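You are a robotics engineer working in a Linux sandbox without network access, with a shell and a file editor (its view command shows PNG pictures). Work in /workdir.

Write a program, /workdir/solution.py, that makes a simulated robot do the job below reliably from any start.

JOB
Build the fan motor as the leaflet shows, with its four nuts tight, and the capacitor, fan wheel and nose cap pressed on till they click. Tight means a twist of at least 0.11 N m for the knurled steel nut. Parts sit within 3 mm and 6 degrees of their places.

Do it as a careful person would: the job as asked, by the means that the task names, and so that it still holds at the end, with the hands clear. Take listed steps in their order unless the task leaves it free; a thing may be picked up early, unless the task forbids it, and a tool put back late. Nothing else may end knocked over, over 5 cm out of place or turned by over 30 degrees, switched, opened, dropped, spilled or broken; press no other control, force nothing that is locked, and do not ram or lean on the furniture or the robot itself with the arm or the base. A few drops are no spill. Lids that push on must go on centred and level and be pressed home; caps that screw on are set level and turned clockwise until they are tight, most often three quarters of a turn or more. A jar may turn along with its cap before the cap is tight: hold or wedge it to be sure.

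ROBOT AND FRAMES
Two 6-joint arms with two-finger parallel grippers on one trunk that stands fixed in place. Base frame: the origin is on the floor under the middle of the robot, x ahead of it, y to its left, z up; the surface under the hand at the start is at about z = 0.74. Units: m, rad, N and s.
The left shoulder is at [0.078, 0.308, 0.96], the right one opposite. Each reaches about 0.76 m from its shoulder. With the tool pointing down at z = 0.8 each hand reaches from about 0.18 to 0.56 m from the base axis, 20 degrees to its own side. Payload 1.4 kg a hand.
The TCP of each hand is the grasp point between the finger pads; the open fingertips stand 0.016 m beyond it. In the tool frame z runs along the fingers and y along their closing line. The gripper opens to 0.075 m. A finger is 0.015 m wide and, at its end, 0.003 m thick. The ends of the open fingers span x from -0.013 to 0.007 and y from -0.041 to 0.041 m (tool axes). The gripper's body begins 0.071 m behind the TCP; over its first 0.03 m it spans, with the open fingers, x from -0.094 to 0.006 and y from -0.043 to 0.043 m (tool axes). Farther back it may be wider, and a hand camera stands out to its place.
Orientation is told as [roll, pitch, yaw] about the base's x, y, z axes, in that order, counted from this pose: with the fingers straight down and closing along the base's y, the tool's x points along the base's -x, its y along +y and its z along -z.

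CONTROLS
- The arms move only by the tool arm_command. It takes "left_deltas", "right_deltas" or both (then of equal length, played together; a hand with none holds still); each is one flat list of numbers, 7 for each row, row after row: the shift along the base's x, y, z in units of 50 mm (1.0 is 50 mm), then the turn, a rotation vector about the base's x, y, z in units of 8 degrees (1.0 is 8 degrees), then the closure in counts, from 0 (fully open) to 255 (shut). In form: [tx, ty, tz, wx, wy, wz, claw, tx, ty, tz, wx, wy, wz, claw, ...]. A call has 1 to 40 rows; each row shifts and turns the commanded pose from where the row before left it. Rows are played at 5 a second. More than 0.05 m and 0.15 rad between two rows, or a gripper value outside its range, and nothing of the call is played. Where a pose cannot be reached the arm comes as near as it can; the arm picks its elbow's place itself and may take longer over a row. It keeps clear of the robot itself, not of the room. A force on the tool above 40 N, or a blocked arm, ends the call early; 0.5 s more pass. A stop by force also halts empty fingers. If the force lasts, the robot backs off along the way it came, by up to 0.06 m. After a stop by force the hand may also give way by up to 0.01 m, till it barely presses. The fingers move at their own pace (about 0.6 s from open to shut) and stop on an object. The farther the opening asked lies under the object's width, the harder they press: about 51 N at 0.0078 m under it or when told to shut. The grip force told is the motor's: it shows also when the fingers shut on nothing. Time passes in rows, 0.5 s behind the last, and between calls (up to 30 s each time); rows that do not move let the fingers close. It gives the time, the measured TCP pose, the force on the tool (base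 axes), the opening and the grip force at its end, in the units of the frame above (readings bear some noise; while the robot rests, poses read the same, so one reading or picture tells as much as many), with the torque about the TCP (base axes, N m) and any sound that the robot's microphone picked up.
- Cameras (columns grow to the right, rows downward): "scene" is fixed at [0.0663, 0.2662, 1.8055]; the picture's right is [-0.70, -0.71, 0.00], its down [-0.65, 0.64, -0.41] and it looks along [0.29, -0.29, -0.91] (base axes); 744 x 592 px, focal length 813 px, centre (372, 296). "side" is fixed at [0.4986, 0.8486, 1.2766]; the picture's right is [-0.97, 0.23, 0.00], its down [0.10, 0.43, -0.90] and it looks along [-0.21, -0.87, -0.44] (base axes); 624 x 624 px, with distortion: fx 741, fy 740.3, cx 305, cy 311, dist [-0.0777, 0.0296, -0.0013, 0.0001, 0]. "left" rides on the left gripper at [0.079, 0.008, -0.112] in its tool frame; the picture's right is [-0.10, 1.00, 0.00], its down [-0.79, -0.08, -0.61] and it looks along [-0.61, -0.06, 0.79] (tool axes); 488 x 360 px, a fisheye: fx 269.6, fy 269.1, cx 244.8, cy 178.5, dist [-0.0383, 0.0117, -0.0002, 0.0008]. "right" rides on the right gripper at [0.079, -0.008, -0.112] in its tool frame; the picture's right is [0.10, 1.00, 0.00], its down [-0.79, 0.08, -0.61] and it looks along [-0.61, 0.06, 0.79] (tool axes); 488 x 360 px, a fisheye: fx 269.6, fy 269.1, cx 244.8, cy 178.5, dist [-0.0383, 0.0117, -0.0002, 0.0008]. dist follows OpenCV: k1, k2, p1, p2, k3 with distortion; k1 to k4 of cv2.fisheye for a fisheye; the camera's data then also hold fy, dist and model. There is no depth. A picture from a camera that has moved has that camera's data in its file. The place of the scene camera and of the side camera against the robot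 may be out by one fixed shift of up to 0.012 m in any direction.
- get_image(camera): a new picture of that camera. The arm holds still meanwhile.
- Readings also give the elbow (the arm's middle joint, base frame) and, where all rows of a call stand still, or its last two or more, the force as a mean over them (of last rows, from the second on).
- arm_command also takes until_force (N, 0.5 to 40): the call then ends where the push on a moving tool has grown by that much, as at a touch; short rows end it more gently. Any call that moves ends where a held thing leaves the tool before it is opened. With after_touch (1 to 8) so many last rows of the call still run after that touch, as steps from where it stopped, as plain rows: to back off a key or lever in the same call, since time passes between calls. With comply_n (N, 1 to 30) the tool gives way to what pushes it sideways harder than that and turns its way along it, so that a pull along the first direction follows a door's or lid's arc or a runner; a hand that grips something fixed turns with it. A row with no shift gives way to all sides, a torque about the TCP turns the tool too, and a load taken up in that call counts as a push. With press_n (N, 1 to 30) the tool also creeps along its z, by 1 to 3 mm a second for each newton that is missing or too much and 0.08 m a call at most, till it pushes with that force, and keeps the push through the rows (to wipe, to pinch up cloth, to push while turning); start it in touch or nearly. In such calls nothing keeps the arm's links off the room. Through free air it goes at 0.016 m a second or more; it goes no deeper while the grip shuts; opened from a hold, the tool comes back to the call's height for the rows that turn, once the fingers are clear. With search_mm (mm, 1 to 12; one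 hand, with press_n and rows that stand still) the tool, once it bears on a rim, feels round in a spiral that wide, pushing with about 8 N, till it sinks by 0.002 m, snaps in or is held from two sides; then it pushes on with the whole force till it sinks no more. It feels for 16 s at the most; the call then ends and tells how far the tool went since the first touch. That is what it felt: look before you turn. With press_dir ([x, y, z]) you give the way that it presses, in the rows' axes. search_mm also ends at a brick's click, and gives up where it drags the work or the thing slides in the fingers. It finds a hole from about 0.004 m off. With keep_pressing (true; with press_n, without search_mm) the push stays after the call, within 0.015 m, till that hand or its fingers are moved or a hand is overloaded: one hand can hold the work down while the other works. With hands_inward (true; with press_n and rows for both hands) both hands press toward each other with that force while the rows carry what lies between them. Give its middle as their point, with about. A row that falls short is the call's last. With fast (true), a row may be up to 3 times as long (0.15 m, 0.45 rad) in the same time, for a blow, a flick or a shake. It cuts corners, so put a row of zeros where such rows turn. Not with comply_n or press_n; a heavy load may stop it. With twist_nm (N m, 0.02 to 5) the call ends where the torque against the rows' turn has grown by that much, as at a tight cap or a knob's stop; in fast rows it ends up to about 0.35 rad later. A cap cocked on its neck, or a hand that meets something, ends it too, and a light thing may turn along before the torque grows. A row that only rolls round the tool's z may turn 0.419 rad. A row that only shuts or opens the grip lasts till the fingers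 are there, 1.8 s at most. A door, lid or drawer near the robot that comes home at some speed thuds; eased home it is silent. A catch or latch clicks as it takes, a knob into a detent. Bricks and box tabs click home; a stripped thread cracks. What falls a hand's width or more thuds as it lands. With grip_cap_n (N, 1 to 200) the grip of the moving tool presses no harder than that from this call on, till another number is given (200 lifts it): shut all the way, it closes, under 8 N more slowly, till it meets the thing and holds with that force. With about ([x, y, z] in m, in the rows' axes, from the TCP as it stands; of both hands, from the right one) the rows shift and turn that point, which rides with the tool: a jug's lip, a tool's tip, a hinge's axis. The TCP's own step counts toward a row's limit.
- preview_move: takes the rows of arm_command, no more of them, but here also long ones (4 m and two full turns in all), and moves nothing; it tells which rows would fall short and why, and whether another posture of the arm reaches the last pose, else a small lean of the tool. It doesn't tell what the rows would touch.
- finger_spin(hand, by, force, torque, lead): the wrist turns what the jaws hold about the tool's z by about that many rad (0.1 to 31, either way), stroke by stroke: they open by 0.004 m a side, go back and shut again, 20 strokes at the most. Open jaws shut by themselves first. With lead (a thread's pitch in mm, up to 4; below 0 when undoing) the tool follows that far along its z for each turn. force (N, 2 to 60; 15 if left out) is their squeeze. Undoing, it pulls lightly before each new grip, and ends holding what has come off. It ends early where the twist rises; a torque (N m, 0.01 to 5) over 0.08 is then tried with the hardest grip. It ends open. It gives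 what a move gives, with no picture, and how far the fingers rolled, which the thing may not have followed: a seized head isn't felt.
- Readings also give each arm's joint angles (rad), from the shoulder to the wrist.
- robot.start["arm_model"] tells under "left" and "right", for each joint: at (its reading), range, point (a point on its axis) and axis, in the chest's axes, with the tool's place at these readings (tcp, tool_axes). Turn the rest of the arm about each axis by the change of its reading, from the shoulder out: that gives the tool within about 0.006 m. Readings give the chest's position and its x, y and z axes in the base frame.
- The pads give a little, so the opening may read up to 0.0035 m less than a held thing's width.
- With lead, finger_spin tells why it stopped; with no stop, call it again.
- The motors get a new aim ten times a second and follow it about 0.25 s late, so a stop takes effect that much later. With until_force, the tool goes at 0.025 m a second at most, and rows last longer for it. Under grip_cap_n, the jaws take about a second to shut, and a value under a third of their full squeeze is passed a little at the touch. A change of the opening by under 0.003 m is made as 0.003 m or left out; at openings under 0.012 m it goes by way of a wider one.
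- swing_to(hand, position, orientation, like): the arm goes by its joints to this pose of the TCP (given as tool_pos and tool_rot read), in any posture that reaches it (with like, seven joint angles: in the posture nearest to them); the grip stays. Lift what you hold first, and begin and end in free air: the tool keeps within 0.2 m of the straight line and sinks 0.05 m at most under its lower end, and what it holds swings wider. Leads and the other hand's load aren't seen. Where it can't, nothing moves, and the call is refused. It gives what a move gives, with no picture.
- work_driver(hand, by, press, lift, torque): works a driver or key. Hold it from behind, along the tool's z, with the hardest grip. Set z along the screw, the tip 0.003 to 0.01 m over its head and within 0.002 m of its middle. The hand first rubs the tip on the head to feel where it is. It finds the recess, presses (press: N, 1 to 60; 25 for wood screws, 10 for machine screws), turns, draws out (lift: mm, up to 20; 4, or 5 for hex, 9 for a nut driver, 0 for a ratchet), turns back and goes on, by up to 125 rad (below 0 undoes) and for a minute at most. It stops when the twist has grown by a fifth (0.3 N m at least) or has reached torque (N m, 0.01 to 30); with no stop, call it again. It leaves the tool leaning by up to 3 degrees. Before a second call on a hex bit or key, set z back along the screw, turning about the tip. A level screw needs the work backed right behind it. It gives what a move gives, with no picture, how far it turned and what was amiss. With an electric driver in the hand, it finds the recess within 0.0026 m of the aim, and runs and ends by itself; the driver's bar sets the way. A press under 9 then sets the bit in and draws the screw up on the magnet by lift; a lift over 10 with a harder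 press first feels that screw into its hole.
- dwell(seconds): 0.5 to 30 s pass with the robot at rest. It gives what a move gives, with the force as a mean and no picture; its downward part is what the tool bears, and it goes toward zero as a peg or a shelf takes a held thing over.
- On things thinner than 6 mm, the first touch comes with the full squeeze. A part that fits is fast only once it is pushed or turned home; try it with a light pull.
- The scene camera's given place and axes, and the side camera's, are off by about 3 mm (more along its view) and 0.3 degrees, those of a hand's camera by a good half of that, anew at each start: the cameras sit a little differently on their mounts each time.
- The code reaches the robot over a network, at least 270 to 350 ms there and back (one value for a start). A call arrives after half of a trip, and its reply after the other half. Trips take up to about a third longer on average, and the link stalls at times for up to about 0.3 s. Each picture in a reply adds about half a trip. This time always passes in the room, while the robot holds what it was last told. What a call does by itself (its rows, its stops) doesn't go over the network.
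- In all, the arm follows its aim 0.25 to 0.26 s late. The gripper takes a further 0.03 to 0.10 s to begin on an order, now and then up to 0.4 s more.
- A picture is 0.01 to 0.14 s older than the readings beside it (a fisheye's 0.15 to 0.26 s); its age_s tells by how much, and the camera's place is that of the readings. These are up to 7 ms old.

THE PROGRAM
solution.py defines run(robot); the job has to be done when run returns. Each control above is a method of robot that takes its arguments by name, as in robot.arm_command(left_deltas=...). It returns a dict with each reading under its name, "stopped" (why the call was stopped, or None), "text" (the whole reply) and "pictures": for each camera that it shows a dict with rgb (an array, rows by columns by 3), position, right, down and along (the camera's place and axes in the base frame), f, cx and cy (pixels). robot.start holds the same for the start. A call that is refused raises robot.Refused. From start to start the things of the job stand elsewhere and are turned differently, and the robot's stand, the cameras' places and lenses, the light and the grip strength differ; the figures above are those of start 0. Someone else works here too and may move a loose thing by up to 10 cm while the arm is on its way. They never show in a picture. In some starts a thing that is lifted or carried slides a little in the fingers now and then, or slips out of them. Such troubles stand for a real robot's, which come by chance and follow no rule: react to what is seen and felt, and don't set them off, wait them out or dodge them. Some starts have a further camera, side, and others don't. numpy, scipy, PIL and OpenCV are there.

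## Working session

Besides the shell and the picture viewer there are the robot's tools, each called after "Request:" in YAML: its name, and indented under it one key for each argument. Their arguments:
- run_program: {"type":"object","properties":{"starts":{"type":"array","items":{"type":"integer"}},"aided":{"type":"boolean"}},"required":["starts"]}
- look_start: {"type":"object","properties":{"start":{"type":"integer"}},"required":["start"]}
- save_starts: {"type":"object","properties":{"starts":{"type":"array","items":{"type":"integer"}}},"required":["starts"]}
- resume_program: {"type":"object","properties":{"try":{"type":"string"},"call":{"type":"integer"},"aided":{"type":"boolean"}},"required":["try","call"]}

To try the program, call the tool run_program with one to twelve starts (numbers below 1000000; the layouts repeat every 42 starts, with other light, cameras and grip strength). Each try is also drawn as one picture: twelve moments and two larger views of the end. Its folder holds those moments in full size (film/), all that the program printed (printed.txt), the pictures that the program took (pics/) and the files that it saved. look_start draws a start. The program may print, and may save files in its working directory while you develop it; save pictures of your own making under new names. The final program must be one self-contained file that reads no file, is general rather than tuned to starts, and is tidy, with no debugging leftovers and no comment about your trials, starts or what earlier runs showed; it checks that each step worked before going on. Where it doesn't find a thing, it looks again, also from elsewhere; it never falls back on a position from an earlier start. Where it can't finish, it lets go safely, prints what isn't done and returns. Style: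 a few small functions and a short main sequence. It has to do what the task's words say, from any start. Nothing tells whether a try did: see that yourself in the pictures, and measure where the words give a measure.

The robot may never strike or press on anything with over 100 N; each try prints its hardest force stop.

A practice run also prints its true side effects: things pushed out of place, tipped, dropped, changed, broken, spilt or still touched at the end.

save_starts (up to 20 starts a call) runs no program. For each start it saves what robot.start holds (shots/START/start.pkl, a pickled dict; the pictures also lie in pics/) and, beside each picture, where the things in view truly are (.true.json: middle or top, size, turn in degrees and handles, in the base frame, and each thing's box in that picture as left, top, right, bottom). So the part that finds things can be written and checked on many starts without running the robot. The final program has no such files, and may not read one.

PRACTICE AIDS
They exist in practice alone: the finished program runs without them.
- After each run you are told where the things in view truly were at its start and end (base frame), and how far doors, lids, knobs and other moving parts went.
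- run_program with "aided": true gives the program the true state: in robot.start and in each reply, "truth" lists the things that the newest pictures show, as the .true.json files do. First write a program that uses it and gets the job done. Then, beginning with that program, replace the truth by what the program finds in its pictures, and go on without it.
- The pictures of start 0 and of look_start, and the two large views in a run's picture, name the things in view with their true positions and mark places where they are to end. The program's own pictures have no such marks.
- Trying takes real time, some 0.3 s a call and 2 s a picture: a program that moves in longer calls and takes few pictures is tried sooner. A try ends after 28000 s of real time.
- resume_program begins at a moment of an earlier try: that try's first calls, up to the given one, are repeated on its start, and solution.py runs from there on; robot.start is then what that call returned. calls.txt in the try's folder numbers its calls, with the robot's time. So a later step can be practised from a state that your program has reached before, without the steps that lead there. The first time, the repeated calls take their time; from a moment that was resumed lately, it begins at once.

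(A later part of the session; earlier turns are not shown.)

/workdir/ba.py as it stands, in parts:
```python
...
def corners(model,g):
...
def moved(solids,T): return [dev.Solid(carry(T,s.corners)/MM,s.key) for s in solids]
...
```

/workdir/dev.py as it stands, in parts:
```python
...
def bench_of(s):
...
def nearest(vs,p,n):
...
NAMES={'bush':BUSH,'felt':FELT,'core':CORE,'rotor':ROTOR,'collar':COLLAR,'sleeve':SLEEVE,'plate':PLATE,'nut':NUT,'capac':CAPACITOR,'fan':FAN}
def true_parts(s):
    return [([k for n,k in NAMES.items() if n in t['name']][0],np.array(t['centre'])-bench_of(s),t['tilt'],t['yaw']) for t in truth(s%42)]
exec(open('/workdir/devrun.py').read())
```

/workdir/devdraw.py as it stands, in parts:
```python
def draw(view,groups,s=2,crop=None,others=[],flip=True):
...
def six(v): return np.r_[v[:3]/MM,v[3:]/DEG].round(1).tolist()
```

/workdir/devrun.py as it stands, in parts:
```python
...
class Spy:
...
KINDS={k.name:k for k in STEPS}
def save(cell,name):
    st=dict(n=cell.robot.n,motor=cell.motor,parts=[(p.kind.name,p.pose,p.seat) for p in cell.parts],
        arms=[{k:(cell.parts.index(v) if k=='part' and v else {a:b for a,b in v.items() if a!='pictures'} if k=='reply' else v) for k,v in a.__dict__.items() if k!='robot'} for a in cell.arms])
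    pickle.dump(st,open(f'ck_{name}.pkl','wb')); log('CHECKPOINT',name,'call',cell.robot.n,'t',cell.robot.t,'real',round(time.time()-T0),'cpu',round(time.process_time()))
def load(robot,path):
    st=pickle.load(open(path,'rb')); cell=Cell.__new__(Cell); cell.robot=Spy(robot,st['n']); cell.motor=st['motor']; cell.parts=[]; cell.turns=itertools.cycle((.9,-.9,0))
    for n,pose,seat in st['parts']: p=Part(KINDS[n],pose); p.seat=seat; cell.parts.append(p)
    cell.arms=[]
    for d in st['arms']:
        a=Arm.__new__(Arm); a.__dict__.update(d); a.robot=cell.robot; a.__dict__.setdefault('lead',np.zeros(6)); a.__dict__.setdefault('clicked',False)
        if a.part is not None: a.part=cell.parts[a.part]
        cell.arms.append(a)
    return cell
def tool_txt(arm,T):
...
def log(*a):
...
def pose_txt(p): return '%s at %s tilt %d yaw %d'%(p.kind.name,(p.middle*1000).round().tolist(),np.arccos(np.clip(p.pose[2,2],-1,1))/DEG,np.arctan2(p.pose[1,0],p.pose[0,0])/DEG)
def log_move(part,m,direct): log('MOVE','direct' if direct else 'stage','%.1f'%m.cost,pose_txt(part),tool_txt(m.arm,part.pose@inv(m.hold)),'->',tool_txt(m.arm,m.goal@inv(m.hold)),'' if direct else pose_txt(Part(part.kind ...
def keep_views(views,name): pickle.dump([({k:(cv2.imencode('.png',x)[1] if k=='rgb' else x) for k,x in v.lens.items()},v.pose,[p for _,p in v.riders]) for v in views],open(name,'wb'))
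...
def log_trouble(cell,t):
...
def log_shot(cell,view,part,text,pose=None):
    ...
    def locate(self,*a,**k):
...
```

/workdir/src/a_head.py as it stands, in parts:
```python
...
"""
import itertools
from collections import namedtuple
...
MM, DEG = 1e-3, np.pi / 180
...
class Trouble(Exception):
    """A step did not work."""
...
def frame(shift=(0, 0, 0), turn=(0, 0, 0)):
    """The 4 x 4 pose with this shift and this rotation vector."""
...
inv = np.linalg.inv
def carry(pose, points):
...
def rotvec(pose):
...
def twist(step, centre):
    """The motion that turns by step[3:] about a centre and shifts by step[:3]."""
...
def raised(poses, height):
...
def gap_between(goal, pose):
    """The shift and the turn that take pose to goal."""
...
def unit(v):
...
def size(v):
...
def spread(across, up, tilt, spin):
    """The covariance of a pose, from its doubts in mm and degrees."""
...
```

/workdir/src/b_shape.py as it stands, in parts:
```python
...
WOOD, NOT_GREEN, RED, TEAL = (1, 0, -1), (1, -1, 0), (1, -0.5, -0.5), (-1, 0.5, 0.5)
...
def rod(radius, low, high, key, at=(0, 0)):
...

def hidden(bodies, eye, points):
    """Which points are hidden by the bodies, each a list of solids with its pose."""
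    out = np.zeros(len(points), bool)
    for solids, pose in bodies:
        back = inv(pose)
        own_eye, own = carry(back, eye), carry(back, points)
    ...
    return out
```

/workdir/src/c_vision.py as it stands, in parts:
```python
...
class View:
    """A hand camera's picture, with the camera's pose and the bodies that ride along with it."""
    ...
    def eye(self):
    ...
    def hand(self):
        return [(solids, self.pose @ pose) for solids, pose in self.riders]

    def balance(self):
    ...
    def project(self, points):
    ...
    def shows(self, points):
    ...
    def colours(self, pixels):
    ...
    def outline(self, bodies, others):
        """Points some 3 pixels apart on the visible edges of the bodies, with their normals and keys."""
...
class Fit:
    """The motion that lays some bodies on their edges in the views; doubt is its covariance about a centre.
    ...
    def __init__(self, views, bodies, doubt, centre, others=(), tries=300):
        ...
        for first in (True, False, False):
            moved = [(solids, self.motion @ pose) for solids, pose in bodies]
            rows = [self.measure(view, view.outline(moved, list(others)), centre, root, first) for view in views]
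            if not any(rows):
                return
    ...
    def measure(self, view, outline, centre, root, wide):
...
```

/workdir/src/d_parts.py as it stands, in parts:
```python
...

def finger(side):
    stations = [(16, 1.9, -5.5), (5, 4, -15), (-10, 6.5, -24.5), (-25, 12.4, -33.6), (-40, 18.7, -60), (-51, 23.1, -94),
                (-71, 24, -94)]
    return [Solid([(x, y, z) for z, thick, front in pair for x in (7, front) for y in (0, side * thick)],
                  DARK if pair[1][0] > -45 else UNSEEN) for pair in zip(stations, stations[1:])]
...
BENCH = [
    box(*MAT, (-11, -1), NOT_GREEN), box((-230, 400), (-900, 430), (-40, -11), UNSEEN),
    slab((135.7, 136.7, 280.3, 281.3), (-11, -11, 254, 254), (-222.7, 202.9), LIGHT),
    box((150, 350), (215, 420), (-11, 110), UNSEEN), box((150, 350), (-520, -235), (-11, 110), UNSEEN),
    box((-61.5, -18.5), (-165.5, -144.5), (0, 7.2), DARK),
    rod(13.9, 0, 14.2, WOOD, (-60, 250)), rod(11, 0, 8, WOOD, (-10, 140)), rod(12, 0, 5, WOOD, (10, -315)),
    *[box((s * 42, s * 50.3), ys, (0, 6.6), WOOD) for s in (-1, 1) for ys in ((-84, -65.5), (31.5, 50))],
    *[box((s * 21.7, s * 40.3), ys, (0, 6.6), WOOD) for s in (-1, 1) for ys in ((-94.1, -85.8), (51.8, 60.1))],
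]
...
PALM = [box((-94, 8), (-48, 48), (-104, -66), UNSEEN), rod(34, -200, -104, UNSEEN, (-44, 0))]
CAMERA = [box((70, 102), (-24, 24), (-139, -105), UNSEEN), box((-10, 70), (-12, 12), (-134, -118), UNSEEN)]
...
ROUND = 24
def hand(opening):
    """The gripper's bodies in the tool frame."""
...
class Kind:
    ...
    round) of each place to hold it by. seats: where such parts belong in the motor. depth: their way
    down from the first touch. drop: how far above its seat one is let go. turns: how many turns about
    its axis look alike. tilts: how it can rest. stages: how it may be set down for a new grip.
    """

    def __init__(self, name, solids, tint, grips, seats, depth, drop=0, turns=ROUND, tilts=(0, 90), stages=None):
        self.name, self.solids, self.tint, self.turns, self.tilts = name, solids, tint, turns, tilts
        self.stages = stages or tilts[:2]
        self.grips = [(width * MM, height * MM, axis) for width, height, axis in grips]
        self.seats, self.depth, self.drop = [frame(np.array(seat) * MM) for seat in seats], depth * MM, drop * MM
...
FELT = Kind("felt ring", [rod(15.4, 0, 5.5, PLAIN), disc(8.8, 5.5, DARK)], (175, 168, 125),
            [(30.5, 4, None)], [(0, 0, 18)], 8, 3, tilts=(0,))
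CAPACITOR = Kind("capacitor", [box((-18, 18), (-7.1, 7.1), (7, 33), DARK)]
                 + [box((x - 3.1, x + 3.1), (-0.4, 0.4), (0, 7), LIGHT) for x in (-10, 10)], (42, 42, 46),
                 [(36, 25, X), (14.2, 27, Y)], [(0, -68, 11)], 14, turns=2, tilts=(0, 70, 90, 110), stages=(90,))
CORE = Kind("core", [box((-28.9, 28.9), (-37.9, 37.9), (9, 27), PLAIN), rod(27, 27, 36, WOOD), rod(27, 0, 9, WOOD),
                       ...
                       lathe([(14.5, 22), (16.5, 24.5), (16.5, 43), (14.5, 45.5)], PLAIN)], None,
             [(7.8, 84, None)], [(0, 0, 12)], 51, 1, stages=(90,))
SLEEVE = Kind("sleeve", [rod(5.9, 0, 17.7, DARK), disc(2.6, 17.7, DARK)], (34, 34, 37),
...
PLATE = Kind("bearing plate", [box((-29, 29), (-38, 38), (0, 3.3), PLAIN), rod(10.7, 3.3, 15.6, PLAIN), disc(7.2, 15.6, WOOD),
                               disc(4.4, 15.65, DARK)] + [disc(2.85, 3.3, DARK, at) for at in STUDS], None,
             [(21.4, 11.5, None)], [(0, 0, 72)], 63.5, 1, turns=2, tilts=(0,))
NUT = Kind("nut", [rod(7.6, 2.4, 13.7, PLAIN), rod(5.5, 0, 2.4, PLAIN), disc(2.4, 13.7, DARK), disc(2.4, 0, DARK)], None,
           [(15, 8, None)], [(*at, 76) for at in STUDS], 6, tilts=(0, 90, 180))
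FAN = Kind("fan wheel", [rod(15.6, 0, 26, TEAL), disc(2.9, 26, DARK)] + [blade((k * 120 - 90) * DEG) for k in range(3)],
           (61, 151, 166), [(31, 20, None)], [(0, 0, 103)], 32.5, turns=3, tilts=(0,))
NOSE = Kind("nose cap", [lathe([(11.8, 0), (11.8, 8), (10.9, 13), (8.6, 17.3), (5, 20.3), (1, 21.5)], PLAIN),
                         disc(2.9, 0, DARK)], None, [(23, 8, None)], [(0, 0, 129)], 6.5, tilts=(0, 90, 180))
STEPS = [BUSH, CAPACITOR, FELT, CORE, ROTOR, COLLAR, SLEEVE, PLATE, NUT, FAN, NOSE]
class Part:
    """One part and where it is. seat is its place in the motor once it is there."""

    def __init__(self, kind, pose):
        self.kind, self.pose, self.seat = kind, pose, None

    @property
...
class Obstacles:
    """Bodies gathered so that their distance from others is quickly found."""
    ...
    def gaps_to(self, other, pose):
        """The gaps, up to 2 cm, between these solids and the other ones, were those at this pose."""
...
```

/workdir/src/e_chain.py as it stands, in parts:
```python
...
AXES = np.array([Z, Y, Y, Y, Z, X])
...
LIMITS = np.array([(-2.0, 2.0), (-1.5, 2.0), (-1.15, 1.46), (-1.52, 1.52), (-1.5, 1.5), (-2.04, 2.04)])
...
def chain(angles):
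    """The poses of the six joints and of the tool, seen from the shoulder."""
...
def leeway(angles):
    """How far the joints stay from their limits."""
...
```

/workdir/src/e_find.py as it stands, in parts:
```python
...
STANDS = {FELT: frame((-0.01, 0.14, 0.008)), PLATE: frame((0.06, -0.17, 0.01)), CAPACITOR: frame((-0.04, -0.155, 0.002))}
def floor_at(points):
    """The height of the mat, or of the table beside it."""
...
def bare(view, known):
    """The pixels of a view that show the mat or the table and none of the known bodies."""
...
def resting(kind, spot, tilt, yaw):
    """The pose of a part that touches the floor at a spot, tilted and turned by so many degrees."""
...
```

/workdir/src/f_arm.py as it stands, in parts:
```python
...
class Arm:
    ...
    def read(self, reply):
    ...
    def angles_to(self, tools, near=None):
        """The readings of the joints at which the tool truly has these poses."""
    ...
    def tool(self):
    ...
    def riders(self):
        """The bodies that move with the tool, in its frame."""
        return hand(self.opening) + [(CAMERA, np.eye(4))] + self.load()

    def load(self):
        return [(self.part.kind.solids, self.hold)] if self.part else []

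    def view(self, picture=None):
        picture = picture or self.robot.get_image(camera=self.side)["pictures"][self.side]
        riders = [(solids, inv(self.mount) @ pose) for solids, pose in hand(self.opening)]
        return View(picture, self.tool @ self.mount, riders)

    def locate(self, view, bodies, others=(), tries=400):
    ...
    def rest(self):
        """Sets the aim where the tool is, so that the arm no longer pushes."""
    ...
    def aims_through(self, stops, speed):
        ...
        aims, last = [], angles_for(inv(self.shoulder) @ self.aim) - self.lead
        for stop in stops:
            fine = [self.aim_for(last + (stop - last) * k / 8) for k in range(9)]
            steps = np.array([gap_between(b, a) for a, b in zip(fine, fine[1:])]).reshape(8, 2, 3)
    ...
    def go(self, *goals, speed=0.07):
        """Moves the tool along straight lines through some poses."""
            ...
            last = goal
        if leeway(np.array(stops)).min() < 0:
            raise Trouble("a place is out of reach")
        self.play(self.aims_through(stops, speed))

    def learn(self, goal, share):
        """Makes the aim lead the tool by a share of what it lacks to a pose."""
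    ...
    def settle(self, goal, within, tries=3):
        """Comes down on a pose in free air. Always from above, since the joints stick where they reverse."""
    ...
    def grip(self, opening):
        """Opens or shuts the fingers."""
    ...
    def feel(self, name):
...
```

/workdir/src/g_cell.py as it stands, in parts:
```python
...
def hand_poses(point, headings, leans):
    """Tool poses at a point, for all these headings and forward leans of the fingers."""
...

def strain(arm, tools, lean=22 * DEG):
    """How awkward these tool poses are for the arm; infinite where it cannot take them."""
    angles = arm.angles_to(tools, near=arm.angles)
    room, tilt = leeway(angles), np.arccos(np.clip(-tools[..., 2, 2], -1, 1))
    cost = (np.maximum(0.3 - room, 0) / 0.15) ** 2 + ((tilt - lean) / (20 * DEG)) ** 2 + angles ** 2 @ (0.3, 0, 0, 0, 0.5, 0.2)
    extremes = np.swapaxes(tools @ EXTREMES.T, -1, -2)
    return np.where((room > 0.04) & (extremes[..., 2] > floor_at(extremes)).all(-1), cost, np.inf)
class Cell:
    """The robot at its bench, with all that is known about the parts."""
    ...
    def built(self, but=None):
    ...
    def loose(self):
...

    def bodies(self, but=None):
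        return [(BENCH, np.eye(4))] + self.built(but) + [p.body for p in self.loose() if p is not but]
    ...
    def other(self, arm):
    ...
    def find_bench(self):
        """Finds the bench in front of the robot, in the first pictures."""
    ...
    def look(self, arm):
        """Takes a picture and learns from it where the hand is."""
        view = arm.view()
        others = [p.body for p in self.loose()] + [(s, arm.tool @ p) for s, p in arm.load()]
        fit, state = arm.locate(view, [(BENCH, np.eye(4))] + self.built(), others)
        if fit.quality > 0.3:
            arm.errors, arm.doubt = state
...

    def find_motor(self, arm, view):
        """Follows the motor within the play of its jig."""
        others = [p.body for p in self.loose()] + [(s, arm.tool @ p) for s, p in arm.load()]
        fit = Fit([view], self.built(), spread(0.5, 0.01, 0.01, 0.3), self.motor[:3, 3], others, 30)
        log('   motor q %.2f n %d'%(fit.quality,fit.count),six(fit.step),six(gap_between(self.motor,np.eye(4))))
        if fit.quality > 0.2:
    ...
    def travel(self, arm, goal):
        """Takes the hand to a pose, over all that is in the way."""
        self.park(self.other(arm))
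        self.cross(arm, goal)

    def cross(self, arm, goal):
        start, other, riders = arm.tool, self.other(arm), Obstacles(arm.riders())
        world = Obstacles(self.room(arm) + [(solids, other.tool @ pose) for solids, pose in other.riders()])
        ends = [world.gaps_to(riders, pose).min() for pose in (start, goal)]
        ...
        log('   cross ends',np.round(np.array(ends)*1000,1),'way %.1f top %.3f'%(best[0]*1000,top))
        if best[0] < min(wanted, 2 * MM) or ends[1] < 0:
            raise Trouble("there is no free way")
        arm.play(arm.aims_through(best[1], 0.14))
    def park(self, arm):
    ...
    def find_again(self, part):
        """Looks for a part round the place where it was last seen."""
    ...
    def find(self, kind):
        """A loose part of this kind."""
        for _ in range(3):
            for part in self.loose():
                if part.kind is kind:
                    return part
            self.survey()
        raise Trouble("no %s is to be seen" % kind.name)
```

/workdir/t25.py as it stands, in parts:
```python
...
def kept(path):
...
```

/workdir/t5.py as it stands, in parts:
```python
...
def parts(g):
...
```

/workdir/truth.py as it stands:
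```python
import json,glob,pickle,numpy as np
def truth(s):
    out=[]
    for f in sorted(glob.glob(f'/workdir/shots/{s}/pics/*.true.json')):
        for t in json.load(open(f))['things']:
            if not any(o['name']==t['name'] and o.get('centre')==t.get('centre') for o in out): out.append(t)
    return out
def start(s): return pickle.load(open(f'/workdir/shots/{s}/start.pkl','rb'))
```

Request:
resume_program:
  try: "029_start1"
  call: 70

```text
start 1: the program ran to its end; ended at 254 s after 45 calls; force stops 0; side effects: fan run is still touched; picture: runs/030_start1/film.png
truly, at the start (base frame, m): bronze bush middle [0.495, -0.03, 0.759], turned 127.0 degrees; oil felt ring middle [0.379, 0.03, 0.762], turned -90.0 degrees; wound motor core middle [0.424, 0.113, 0.769], turned -105.0 degrees; motor rotor middle [0.28, -0.075, 0.813], turned -10.0 degrees; red shaft collar middle [0.307, -0.02, 0.757], turned -138.0 degrees; black stud sleeve middle [0.205, 0.277, 0.76], turned -148.0 degrees; black stud sleeve middle [0.263, 0.054, 0.76], turned -124.0 degrees; black stud sleeve middle [0.314, 0.081, 0.76], turned 70.0 degrees; black stud sleeve middle [0.486, 0.131, 0.76], turned 77.0 degrees; bearing plate middle [0.449, -0.28, 0.769], turned -90.0 degrees; knurled steel nut middle [0.217, -0.231, 0.758], turned 123.0 degrees; knurled steel nut middle [0.184, -0.344, 0.747], turned 32.0 degrees; knurled steel nut middle [0.238, -0.434, 0.758], turned -88.0 degrees; knurled steel nut middle [0.239, -0.406, 0.758], turned -90.0 degrees; black run capacitor middle [0.387, -0.28, 0.758], turned 6.0 degrees; teal fan wheel middle [0.374, -0.459, 0.766], turned -80.0 degrees
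truly, at the end (base frame, m): bronze bush middle [0.39, -0.109, 0.769], turned 143.0 degrees; oil felt ring middle [0.379, 0.031, 0.762], turned -90.0 degrees; wound motor core middle [0.424, 0.114, 0.769], turned -105.0 degrees; motor rotor middle [0.28, -0.074, 0.813], turned -10.0 degrees; red shaft collar middle [0.307, -0.019, 0.757], turned -138.0 degrees; black stud sleeve middle [0.205, 0.278, 0.76], turned -148.0 degrees; black stud sleeve middle [0.263, 0.055, 0.76], turned -124.0 degrees; black stud sleeve middle [0.314, 0.082, 0.76], turned 70.0 degrees; black stud sleeve middle [0.486, 0.132, 0.76], turned 77.0 degrees; bearing plate middle [0.45, -0.278, 0.769], turned -90.0 degrees; knurled steel nut middle [0.217, -0.23, 0.758], turned 123.0 degrees; knurled steel nut middle [0.184, -0.344, 0.747], turned 32.0 degrees; knurled steel nut middle [0.238, -0.433, 0.758], turned -88.0 degrees; knurled steel nut middle [0.239, -0.405, 0.758], turned -90.0 degrees; black run capacitor middle [0.394, -0.175, 0.798], turned -91.0 degrees; teal fan wheel middle [0.374, -0.458, 0.766], turned -80.0 degrees
```

```bash
cd /workdir; grep -v "look q\|cross\|found" runs/030_start1/log.txt | cut -c1-150; cat > t29.py <<'EOF'
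exec(open('dev.py').read())
rec=pickle.load(open('runs/030_start1/rec.pkl','rb'))
def jac(q):
    P=chain(q); ax=np.array([P[k,:3,:3]@AXES[k] for k in range(6)])
    return np.c_[np.cross(ax,P[6,:3,3]-P[:6,:3,3]),ax]
D=np.array([q-a for a,q,f,m,mf in rec]); T=np.array([jac(q)@np.r_[f,m] for a,q,f,m,mf in rec])
for d,t in zip(D,T): print((d/DEG).round(2),t.round(2))
for j in range(6): print(j,np.polyfit(D[:,j],T[:,j],1).round(2),1/np.polyfit(T[:,j],D[:,j],1)[0],np.corrcoef(D[:,j],T[:,j])[0,1].round(2))
EOF
python3 t29.py
```

```text
step 14 [-0.1, -0.5, 13.5, -0.1, 0.1, -0.2] [-2.1  0.6  0.6] [-0.1   0.02  0.02] False None
step 10 [-0.2, -0.1, 11.2, 0.3, 0.1, -0.3] [-1.7  0.1  3.8] [-0.09  0.04  0.04] False None
step 7 [0.1, 1.4, 11.2, 1.0, 0.2, -0.4] [-3.2  1.3  3.4] [-0.08  0.02  0.  ] False None
step 4 [0.6, 4.0, 10.5, 2.2, 0.2, -0.5] [-3.5 -1.6  7.4] [-0.08 -0.06  0.05] False None
step 1 [0.6, 4.2, 10.0, 2.7, 0.2, -0.5] [-3.  -3.5  9.5] [-0.12  0.    0.09] False None
step -2 [0.4, 4.0, 9.5, 3.4, 0.2, -0.5] [-2.9 -4.6 10. ] [-0.14  0.03  0.1 ] False None
step -5 [0.2, 4.5, 8.7, 3.9, 0.3, -0.5] [-4.2 -8.8 13.6] [-0.21  0.07  0.18] False None
step -8 [0.2, 5.0, 8.4, 4.4, 0.3, -0.7] [ -3.9 -11.2  15.6] [-0.31  0.13  0.23] False None
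step -11 [0.0, 5.5, 8.4, 5.6, 0.3, -0.8] [ -0.2 -17.6  16.7] [-0.35  0.16  0.34] False None
step -5 [0.5, 5.3, 9.0, 4.7, 0.2, -0.7] [  0.4 -13.7   9.4] [-0.07  0.06  0.18] False None
step 1 [1.2, 4.7, 10.0, 3.6, 0.0, -0.6] [ 1.4 -6.2  3.1] [-0.01  0.04  0.1 ] False None
step 7 [0.8, 4.0, 11.4, 2.3, -0.2, -0.3] [ 3.  -0.8 -1.4] [0.08 0.   0.  ] False None
   motor q 0.55 n 602 [0.1, 0.1, -0.0, 0.0, -0.0, -0.0] [0.0, 0.1, -0.0, 0.0, 0.0, 0.1]
  watch firm 0.64 n 62 [0.0, -0.1, -0.0, -0.3, -0.0, 0.2] slid 0.65 [0.1, -0.2, 0.2, -0.8, 0.0, 0.2]
step 14 [0.7, 2.2, 15.4, 0.7, 0.3, -0.2] [-2.5  0.6  1.8] [0.03 0.04 0.  ] False None
step 10 [0.9, 1.5, 11.3, 0.8, 0.3, -0.2] [-2.1  0.7  2.4] [ 0.    0.04 -0.05] False None
step 7 [0.6, 2.2, 9.8, 1.2, 0.2, -0.3] [-0.8  1.6  2.3] [0.   0.07 0.  ] False None
step 4 [0.5, 3.1, 9.3, 1.8, 0.2, -0.3] [-0.2 -0.2  4.7] [-0.12  0.06  0.03] False None
step 1 [0.2, 4.6, 9.0, 2.7, 0.1, -0.2] [-4.1 -2.   8.2] [-0.08 -0.07  0.04] False None
step -2 [0.4, 4.6, 7.6, 3.1, 0.0, -0.3] [-2.4 -1.7  6.4] [ 0.07 -0.02  0.03] False None
step -5 [-0.1, 4.9, 6.8, 3.6, 0.0, -0.3] [-3.  -4.1 12. ] [-0.24  0.08  0.25] False None
step -8 [-0.2, 5.4, 6.2, 4.0, -0.0, -0.2] [-4.  -8.1 14.9] [-0.37  0.04  0.38] False None
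step -11 [-0.4, 5.8, 5.8, 4.4, -0.1, -0.2] [ -4.7 -10.2  17.2] [-0.6   0.06  0.32] False None
step -5 [0.3, 5.2, 6.8, 4.1, -0.2, -0.1] [-1.2 -7.1  6.9] [-0.13  0.    0.3 ] False None
step 1 [0.4, 5.1, 8.1, 3.0, -0.2, -0.2] [ 2.6 -1.9  0.1] [0.11 0.03 0.03] False None
step 7 [1.0, 3.8, 10.4, 2.0, -0.1, -0.1] [ 2.4 -0.8 -2.3] [ 0.08 -0.06 -0.01] False None
   motor q 0.55 n 581 [0.1, 0.1, -0.0, 0.0, -0.0, -0.0] [0.2, 0.3, -0.0, 0.0, 0.0, 0.0]
  watch firm 0.55 n 62 [0.0, -0.0, 0.0, -0.1, 0.0, 0.1] slid 0.60 [0.0, -0.8, 0.5, -3.6, 0.1, 0.0]
step 14 [1.3, 1.2, 15.9, 1.1, -0.1, -0.2] [-0.1  0.1  1.4] [0.03 0.01 0.02] False None
step 10 [1.2, 1.4, 12.1, 1.1, 0.1, -0.3] [-0.6  0.1  1.7] [ 0.07  0.   -0.02] False None
step 7 [1.6, 1.9, 11.0, 1.4, 0.1, -0.4] [-1.   0.6  4.7] [-0.08  0.    0.01] False None
step 4 [1.5, 3.1, 10.7, 2.2, 0.1, -0.4] [-1.7 -0.6  6. ] [-0.11  0.02  0.  ] False None
step 1 [1.6, 4.5, 10.6, 3.0, 0.2, -0.6] [-2.1 -2.3  7. ] [-0.06 -0.02 -0.08] False None
step -2 [1.5, 5.6, 9.8, 3.8, 0.3, -0.7] [-2.  -1.9  9.8] [-0.11 -0.03 -0.08] False None
step -5 [1.2, 6.4, 9.6, 4.4, 0.2, -0.8] [-3.2 -5.5 12.5] [-0.21 -0.04 -0.11] False None
step -8 [1.1, 7.0, 9.4, 5.1, 0.3, -0.9] [-4.1 -7.4 14. ] [-0.28 -0.08 -0.15] False None
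step -11 [1.0, 7.8, 9.0, 5.9, -0.1, -0.7] [-3.8 -9.2 13.4] [-0.53 -0.16 -0.22] False None
step -5 [1.5, 7.7, 9.5, 5.1, -0.5, -0.6] [ 0.8 -8.   6.5] [-0.03 -0.13 -0.04] False None
step 1 [1.6, 6.8, 10.2, 3.8, -0.8, -0.3] [ 0.1 -0.8  1.3] [ 0.08 -0.11  0.01] False None
step 7 [1.3, 4.1, 11.3, 2.4, -0.4, -0.4] [ 1.2  0.1 -1.7] [ 0.1  -0.08  0.  ] False None
   motor q 0.56 n 582 [0.1, 0.1, -0.0, 0.0, -0.0, 0.1] [0.3, 0.4, -0.0, 0.0, 0.0, 0.0]
  watch firm 0.79 n 58 [0.1, -0.1, 0.0, -0.2, 0.0, 0.1] slid 0.75 [0.0, -0.2, 0.3, -0.4, 0.0, 0.1]
[ 0.08 -0.31  0.2  -0.07 -0.77  0.2 ] [ 0.46  0.16  0.7   0.37 -0.01 -0.09]
[ 0.01 -0.42  0.2   0.15 -0.38  0.15] [ 0.27 -0.83  0.15  0.39  0.43 -0.08]
[-0.   -0.5   0.06  0.51  0.36  0.15] [ 0.8  -0.48  0.76  0.61  0.45 -0.13]
[ 0.03 -0.28  0.02  0.41  1.58  0.18] [-0.06 -1.74  0.18  0.61  0.82 -0.23]
[-0.1  -0.49 -0.02  0.82  2.03  0.  ] [-0.7  -2.41 -0.27  0.6   0.96 -0.19]
[-0.38 -0.44 -0.23  1.48  2.73 -0.49] [-1.07 -2.55 -0.36  0.62  0.94 -0.17]
[-0.45 -0.59 -0.27  1.89  3.18 -0.64] [-2.21 -3.44 -0.45  0.86  1.06 -0.25]
[-0.52 -0.91 -0.1   2.02  3.64 -0.6 ] [-2.98 -4.07 -0.83  0.87  1.11 -0.22]
[-0.86 -0.7  -0.25  2.53  4.86 -1.17] [-5.41 -5.05 -2.47  0.29  0.93 -0.1 ]
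[-0.58 -0.25 -0.19  1.51  3.99 -0.69] [-4.37 -3.   -1.75  0.    0.36 -0.05]
[-0.32  0.04 -0.12  0.56  2.94 -0.32] [-2.11 -1.19 -1.07 -0.2   0.01  0.03]
[ 0.    0.04  0.19 -0.32  1.67 -0.01] [-0.62 -0.05 -0.91 -0.49 -0.12  0.13]
[ 0.27 -0.06 -0.17  0.21  0.05  0.32] [ 0.47 -0.11  0.72  0.49  0.27 -0.08]
[ 0.11  0.09 -0.32  0.4   0.14  0.07] [ 0.41 -0.33  0.51  0.45  0.35 -0.03]
[ 0.08 -0.12 -0.04  0.23  0.56  0.16] [ 0.61 -0.45  0.14  0.29  0.44  0.01]
[ 0.06 -0.24 -0.17  0.72  1.06 -0.  ] [-0.01 -1.3  -0.47  0.2   0.55  0.01]
[-0.01 -0.24 -0.18  0.98  1.96 -0.32] [-0.16 -1.88  0.29  0.73  0.88 -0.26]
[-0.14 -0.32 -0.17  1.1   2.36 -0.49] [-0.26 -1.54 -0.    0.5   0.83 -0.14]
[-0.27 -0.47 -0.15  1.5   2.86 -0.78] [-0.76 -3.06 -0.48  0.76  1.14 -0.24]
[-0.33 -0.6  -0.25  1.99  3.29 -1.09] [-1.83 -3.88 -0.69  0.86  1.12 -0.39]
[-0.41 -0.88 -0.19  2.32  3.69 -1.22] [-2.5  -4.49 -0.8   0.98  1.09 -0.37]
[-0.4  -0.03 -0.39  1.57  3.41 -1.32] [-1.9  -1.99 -0.72  0.23  0.32 -0.25]
[-0.02  0.02 -0.06  0.44  2.28 -0.51] [-0.89 -0.43 -0.97 -0.38  0.05  0.12]
[ 0.11  0.24 -0.2   0.14  1.32 -0.24] [-0.54  0.24 -0.65 -0.49 -0.25  0.07]
[-0.03 -0.   -0.12  0.05  0.44 -0.07] [ 0.06 -0.39 -0.13  0.06  0.24 -0.01]
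[ 0.01 -0.   -0.16  0.15  0.44  0.09] [ 0.08 -0.41  0.    0.14  0.32 -0.01]
[-0.01 -0.2  -0.16  0.31  0.73  0.18] [ 0.32 -1.25 -0.24  0.26  0.65 -0.05]
[-0.08 -0.17 -0.35  0.81  1.51 -0.09] [-0.   -1.53 -0.18  0.4   0.7  -0.06]
[-0.12 -0.31 -0.3   0.99  2.31  0.05] [-0.6  -1.83 -0.26  0.42  0.78 -0.06]
[-0.18 -0.28 -0.33  1.21  3.11 -0.07] [-0.48 -2.69 -0.63  0.46  1.21 -0.06]
[-0.27 -0.51 -0.19  1.41  3.74 -0.13] [-1.57 -3.38 -0.69  0.61  1.25 -0.1 ]
[-0.39 -0.64 -0.18  1.75  4.41 -0.21] [-2.13 -3.77 -0.67  0.7   1.28 -0.15]
[-0.52 -0.69 -0.12  1.87  5.26 -0.84] [-2.83 -3.77 -0.87  0.5   0.87 -0.16]
[-0.3  -0.24  0.1   0.49  4.52 -0.57] [-2.8  -2.33 -1.53 -0.23  0.45 -0.03]
[-0.02 -0.07  0.3  -0.48  3.25 -0.37] [-0.27 -0.52 -0.33 -0.1   0.23 -0.08]
[ 0.02  0.03  0.29 -0.64  1.75  0.08] [-0.11  0.26 -0.27 -0.29 -0.11 -0.01]
0 [314.2   -0.09] 363.8350995538167 0.93
1 [253.68  -0.53] 361.1373973109897 0.84
2 [39.77 -0.35] 1187.4517078071956 0.18
3 [18.03  0.06] 43.464247991227154 0.64
4 [8.11 0.29] 31.701133303159043 0.51
5 [ 8.13 -0.06] 29.934018621036188 0.52
```

```bash
cd /workdir
python3 - <<'EOF'
exec(open('/workdir/t25.py').read().split("if __name__")[0])
for s in range(42):
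    print(s,[(k.name,(p*1000).round().tolist(),t,y) for k,p,t,y in true_parts(s) if k is not CAPACITOR and t>8])
vs=kept(glob.glob(f'runs/027_start0/views_2[0-9].pkl')[0])
ims=[]
p=np.array([-.15,.28,0])
for v in nearest(vs,p,2): ims.append(draw(v,[],3,(p,110,110),flip=False))
cv2.imwrite('v/a.jpg',np.hstack(ims))
# plan view of the mat
g=np.moveaxis(np.mgrid[-0.2:0.12:0.0005,-0.41:0.39:0.0005,0:1][...,0],0,-1)+[0,0,0.003]
out=np.zeros(g.shape,np.float32); W=np.zeros(g.shape[:2])
for v in vs:
    px=v.project(g).astype(np.float32); ok=v.shows(g)*cv2.remap(bare(v,[]),px,None,cv2.INTER_NEAREST)/np.linalg.norm(g-v.eye,axis=-1)
    c=v.colours(px); m=ok>W; out[m]=c[m]; W[m]=ok[m]
cv2.imwrite('v/b.png',out[::-1,::-1,::-1].clip(0,255).astype(np.uint8))
EOF
```

```text
0 []
1 []
2 []
3 []
4 []
5 []
6 [('fan wheel', [-11.0, -423.0, 11.0], 9, -87.0)]
7 [('nut', [-222.0, -198.0, -4.0], 180, -156.0)]
8 []
9 []
10 []
11 []
12 []
13 []
14 []
15 [('nut', [-210.0, -390.0, -4.0], 90, -86.0)]
16 []
17 []
18 [('rotor', [27.0, 203.0, 17.0], 90, -118.0), ('nut', [-133.0, -424.0, -4.0], 90, 177.0)]
19 [('nut', [-205.0, -257.0, -4.0], 90, -90.0)]
20 []
21 []
22 []
23 []
24 []
25 [('nut', [-71.0, -424.0, -4.0], 90, 2.0)]
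26 []
27 []
28 []
29 []
30 [('nut', [-223.0, -33.0, -4.0], 180, 26.0), ('nut', [-221.0, -205.0, -4.0], 180, -85.0), ('nut', [-68.0, -441.0, -4.0], 90, -122.0)]
31 [('nut', [-204.0, 36.0, -4.0], 90, -91.0), ('nut', [-213.0, -303.0, -4.0], 90, -88.0)]
32 [('nut', [-204.0, -390.0, -4.0], 90, 86.0), ('nut', [-93.0, -422.0, -4.0], 90, -3.0)]
33 []
34 []
35 [('nut', [-215.0, -350.0, -4.0], 90, 100.0)]
36 [('nut', [-221.0, 68.0, -4.0], 180, 161.0), ('nut', [-193.0, -437.0, -4.0], 180, 27.0)]
37 []
38 []
39 []
40 []
41 []
```

View /workdir/v/b.png

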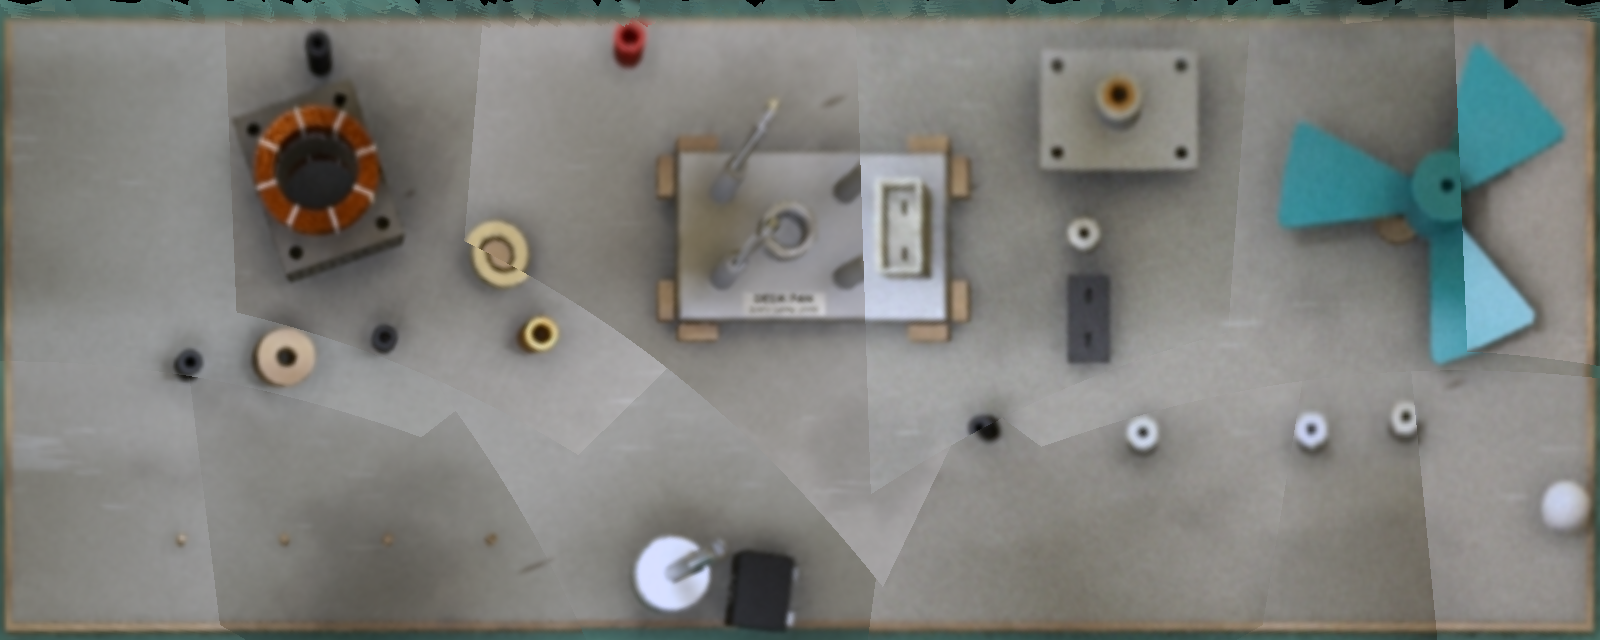

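```bash
cd /workdir && cp -r src old/src_0430 && python3 - <<'EOF'
def sub(path,a,b,n=1):
    s=open(path).read(); assert s.count(a)>=1,(path,a); open(path,'w').write(s.replace(a,b) if n==0 else s.replace(a,b,n))
d='src/d_parts.py'
sub(d,"def finger(side):\n","def finger(side, sweep=0):\n    \"\"\"A finger's solids, thickened by the way it opens.\"\"\"\n")
sub(d,"(0, side * thick)]","(0, side * (thick + sweep))]")
sub(d,"""rod(12, 0, 5, WOOD, (10, -315)),
""","""rod(12, 0, 5, WOOD, (10, -315)),
    *[rod(2, 0, 6, WOOD, (-150, y)) for y in (144, 195.7, 247.3, 299)],
""")
sub(d,"""    down from the first touch. drop: how far above its seat one is let go. turns: how many turns about
    its axis look alike. tilts: how it can rest. stages: how it may be set down for a new grip.
""","""    down from the first touch. drop: how far above its seat one is let go. clicks: whether it is pressed
    home from there. turns: how many turns about its axis look alike. tilts: how it can rest.
    stands: whether it can be set down upright.
""")
sub(d,"""depth, drop=0, turns=ROUND, tilts=(0, 90), stages=None):""","""depth, drop=0, clicks=False, turns=ROUND, tilts=(0, 90), stands=True):""")
sub(d,"        self.stages = stages or tilts[:2]\n","        self.clicks, self.stands = clicks, stands\n")
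sub(d,"[(0, -68, 11)], 14, turns=2, tilts=(0, 70, 90, 110), stages=(90,))","[(0, -68, 12)], 13, 1, clicks=True, turns=2, tilts=(0, 70, 90, 110),\n                 stands=False)")
sub(d,"[(7.8, 84, None)], [(0, 0, 12)], 51, 1, stages=(90,))","[(7.8, 84, None), (33, 34, None)], [(0, 0, 12)], 51, 1, stands=False)")
sub(d,"[(0, 0, 103)], 32.5, turns=3","[(0, 0, 103)], 32.5, 1, clicks=True, turns=3")
sub(d,"[(0, 0, 129)], 6.5, tilts","[(0, 0, 129)], 6.5, 1, clicks=True, tilts")
sub(d,"[(30.5, 4, None)]","[(28, 4, None)]")
sub(d,'''    """One part and where it is. seat is its place in the motor once it is there."""

    def __init__(self, kind, pose):
        self.kind, self.pose, self.seat = kind, pose, None
''','''    """One part and where it is. seat is its place in the motor once it is there, home where it was taken from."""

    def __init__(self, kind, pose):
        self.kind, self.pose, self.seat, self.home = kind, pose, None, None
''')
f='src/f_arm.py'
sub(f,"""        if leeway(np.array(stops)).min() < 0:
            raise Trouble("a place is out of reach")
""","")
sub(f,"        for stop in stops:\n","        for stop in np.clip(stops, LIMITS[:, 0] + 0.01, LIMITS[:, 1] - 0.01):\n")
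sub(f,'''        return hand(self.opening) + [(CAMERA, np.eye(4))] + self.load()

    def load(self):
        return [(self.part.kind.solids, self.hold)] if self.part else []

    def view(self, picture=None):
        picture = picture or self.robot.get_image(camera=self.side)["pictures"][self.side]
        riders = [(solids, inv(self.mount) @ pose) for solids, pose in hand(self.opening)]
        return View(picture, self.tool @ self.mount, riders)
''','''        return hand(self.opening) + [(CAMERA, np.eye(4))] + self.load()

    def load(self):
        return [(self.part.kind.solids, self.hold)] if self.part else []

    def view(self, picture=None):
        picture = picture or self.robot.get_image(camera=self.side)["pictures"][self.side]
        return View(picture, self.tool @ self.mount, moved(inv(self.mount), hand(self.opening)))
''')
sub('src/b_shape.py','''def hidden(bodies''','''def moved(motion, bodies):
    return [(solids, motion @ pose) for solids, pose in bodies]


def hidden(bodies''')
c='src/c_vision.py'
sub(c,"        return [(solids, self.pose @ pose) for solids, pose in self.riders]\n","        return moved(self.pose, self.riders)\n")
sub(c,"""            moved = [(solids, self.motion @ pose) for solids, pose in bodies]
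            rows = [self.measure(view, view.outline(moved, list(others)), centre, root, first) for view in views]
""","""            rows = [self.measure(view, view.outline(moved(self.motion, bodies), list(others)), centre, root, first)
                    for view in views]
""")
g='src/g_cell.py'
sub(g,'''def strain(arm, tools, lean=22 * DEG):
    """How awkward these tool poses are for the arm; infinite where it cannot take them."""
    angles = arm.angles_to(tools, near=arm.angles)
    room, tilt = leeway(angles), np.arccos(np.clip(-tools[..., 2, 2], -1, 1))
    cost = (np.maximum(0.3 - room, 0) / 0.15) ** 2 + ((tilt - lean) / (20 * DEG)) ** 2 + angles ** 2 @ (0.3, 0, 0, 0, 0.5, 0.2)
''','''def strain(arm, tools, lean=20 * DEG):
    """How awkward these tool poses are for the arm, given the best lean or None; infinite where it cannot take them."""
    angles = arm.angles_to(tools, near=arm.angles)
    room, tilt = leeway(angles), np.arccos(np.clip(-tools[..., 2, 2], -1, 1))
    cost = (np.maximum(0.3 - room, 0) / 0.15) ** 2 + angles ** 2 @ (0.3, 0, 0, 0, 0.5, 0.2)
    cost += 0 if lean is None else ((tilt - lean) / (20 * DEG)) ** 2
''')
sub(g,'''        view = arm.view()
        others = [p.body for p in self.loose()] + [(s, arm.tool @ p) for s, p in arm.load()]
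        fit, state = arm.locate(view, [(BENCH, np.eye(4))] + self.built(), others)
''','''        view, other = arm.view(), self.other(arm)
        if other.part:
            view.riders += moved(inv(view.pose) @ other.tool, hand(other.opening) + [(CAMERA, np.eye(4))])
        fit, state = arm.locate(view, [(BENCH, np.eye(4))] + self.built(), self.in_the_way())
''')
sub(g,'''    def find_motor(self, arm, view):
        """Follows the motor within the play of its jig."""
        others = [p.body for p in self.loose()] + [(s, arm.tool @ p) for s, p in arm.load()]
        fit = Fit([view], self.built(), spread(0.5, 0.01, 0.01, 0.3), self.motor[:3, 3], others, 30)
''','''    def find_motor(self, view):
        """Follows the motor within the play of its jig."""
        fit = Fit([view], self.built(), spread(0.5, 0.01, 0.01, 0.3), self.motor[:3, 3], self.in_the_way(), 30)
''')
sub(g,'''    def bodies(self, but=None):''','''    def in_the_way(self):
        """The parts that may hide the bench or the motor."""
        return [p.body for p in self.loose()] + [body for arm in self.arms for body in moved(arm.tool, arm.load())]

    def bodies(self, but=None):''')
sub(g,'''        self.park(self.other(arm))
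        self.cross(arm, goal)''','''        if not self.other(arm).part:
            self.park(self.other(arm))
        self.cross(arm, goal)''')
sub(g,"[(solids, other.tool @ pose) for solids, pose in other.riders()]","moved(other.tool, other.riders())")
sub(g,"        if best[0] < min(wanted, 2 * MM) or ends[1] < 0:\n","        if best[0] < min(wanted, -MM) or ends[1] < -MM:\n")
sub(g,'''        """A loose part of this kind."""
        for _ in range(3):
            for part in self.loose():
                if part.kind is kind:
                    return part
''','''        """A loose part of this kind; one that a hand has been at is looked for anew."""
        for part in self.loose():
            if part.home is not None:
                self.find_again(part)
        for _ in range(3):
            for part in self.loose():
                if part.kind is kind:
                    return part
''')
EOF
cat > src/h_plan.py <<'EOF'
# ---------------------------------------------------------------- choosing a grasp and a way

LEANS = np.array([frame(turn=-Y * lean * DEG) for lean in range(-35, 56, 5)])
TIPS = np.array([(0.007, 0, 0.016), (-0.0055, 0, 0.016)])
PINCH = np.array([-0.001, 0, 0.009])
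TO_TAKE, TO_FREE = 0.012, 0.006  # how much wider than a part the fingers open
MEETING = [(0.37, 0, 0.92), (0.31, 0, 0.92)]  # where the hands meet, in the robot's frame
Move = namedtuple("Move", "cost arm width hold goal way", defaults=(np.inf, None, None, None, None, None))


def cheapest(moves):
    return min(moves, key=lambda move: move.cost, default=Move())


def spun(pose, turns):
    """The poses that look like this one."""
    return np.array([pose @ frame(turn=Z * k * 2 * np.pi / turns) for k in range(turns)])


def grasps(kind, pose):
    """The tool poses that grip a part, and the widths between the fingers."""
    tools, widths = [], []
    for width, height, axis in kind.grips:
        if axis is None and abs(pose[2, 2]) > 0.8:
            axes = spun(pose, ROUND)[:, :3, 1]
        else:
            axes = np.outer((1, -1), unit(np.cross(pose[:3, 2], Z)) if axis is None else pose[:3, :3] @ axis)
        place = carry(pose, Z * height)
        sunk = min(0.0055, place[2] - floor_at(place) - MM)
        for across in axes[np.abs(axes[:, 2]) < 0.3]:
            upright, back = np.eye(4), unit(np.cross(Z, across))
            upright[:3, :3] = np.c_[back, across, np.cross(back, across)]
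            leaning = upright @ LEANS
            rise = (leaning[:, 2, :3] @ (PINCH - TIPS).T).max(1, keepdims=True) - sunk
            leaning[:, :3, 3] = place - leaning[:, :3, :3] @ PINCH + Z * rise
            tools, widths = tools + list(leaning), widths + [width] * len(LEANS)
    return np.array(tools).reshape(-1, 4, 4), widths


@functools.lru_cache(None)
def swept_hand(least, most):
    """The room that the hand takes as it opens from one width to another."""
    fingers = [(finger(side, (most - least) / 2 / MM), frame(Y * side * least / 2)) for side in (-1, 1)]
    return Obstacles(fingers + [(PALM + CAMERA, np.eye(4))])


def crowding(world, bodies, pose, heights=(0, 0.012, 0.025, 0.04, 0.06)):
    """A cost that grows as the bodies, lowered to a pose, come near to things; infinite where they touch."""
    cost = 0
    for height in heights:
        gaps = world.gaps_to(bodies, raised(pose, height))
        if gaps.min() < 0.3 * MM:
            return np.inf
        cost = max(cost, 3 * np.exp(-gaps / (1.5 * MM)).sum() + np.exp(-gaps.min() / (5 * MM)))
        if gaps.min() > 0.012:
            break
    return cost


class Planner:
    """Weighs the ways to get one part to its seat."""

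    def __init__(self, cell, part, seat):
        self.cell, self.part, self.kind, self.memory = cell, part, part.kind, {}
        self.seats = raised(cell.motor @ spun(seat, self.kind.turns), self.kind.drop)
        self.world = Obstacles(cell.room(cell.arms[0], but=part))

    def crowded(self, tool, width, spare):
        key = (width, spare, (tool * 1e4 + 0.37).round().astype(int).tobytes())
        if key not in self.memory:
            self.memory[key] = crowding(self.world, swept_hand(width - MM, width + spare), tool)
        return self.memory[key]

    def best(self, pose, goals, extras, way, arms=None, beside=()):
        """The best move from a pose to one of some goals, which have extra costs. The bodies beside go with the part."""
        best, kind = Move(), self.kind
        itself = Obstacles(moved(pose, [(kind.solids, np.eye(4)), *beside]))
        picks, widths = grasps(kind, pose)
        turns = (0, -0.4, -0.8) if kind is NUT and way == "seat" else (0,)
        places = np.array([goals[:, None] @ frame(turn=Z * turn) @ inv(pose) @ picks for turn in turns])
        lean, height = {"seat": (20 * DEG, kind.depth + 0.02), "mat": (20 * DEG, 0.03), "hand": (None, 0.01)}[way]
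        for arm in arms or self.cell.arms:
            costs = strain(arm, picks) + strain(arm, raised(picks, 0.03)) + extras[:, None]
            able = np.isfinite(costs)
            costs[able] += strain(arm, places[:, able], lean).mean(0) + strain(arm, raised(places[0, able], height), lean)
            taking = {}
            for g, k in zip(*np.unravel_index(np.argsort(costs, axis=None), costs.shape)):
                cost, width = costs[g, k], widths[k]
                if cost >= best.cost:
                    break
                for place in places[:, g, k]:
                    if cost + taking.get(k, 0) < best.cost:
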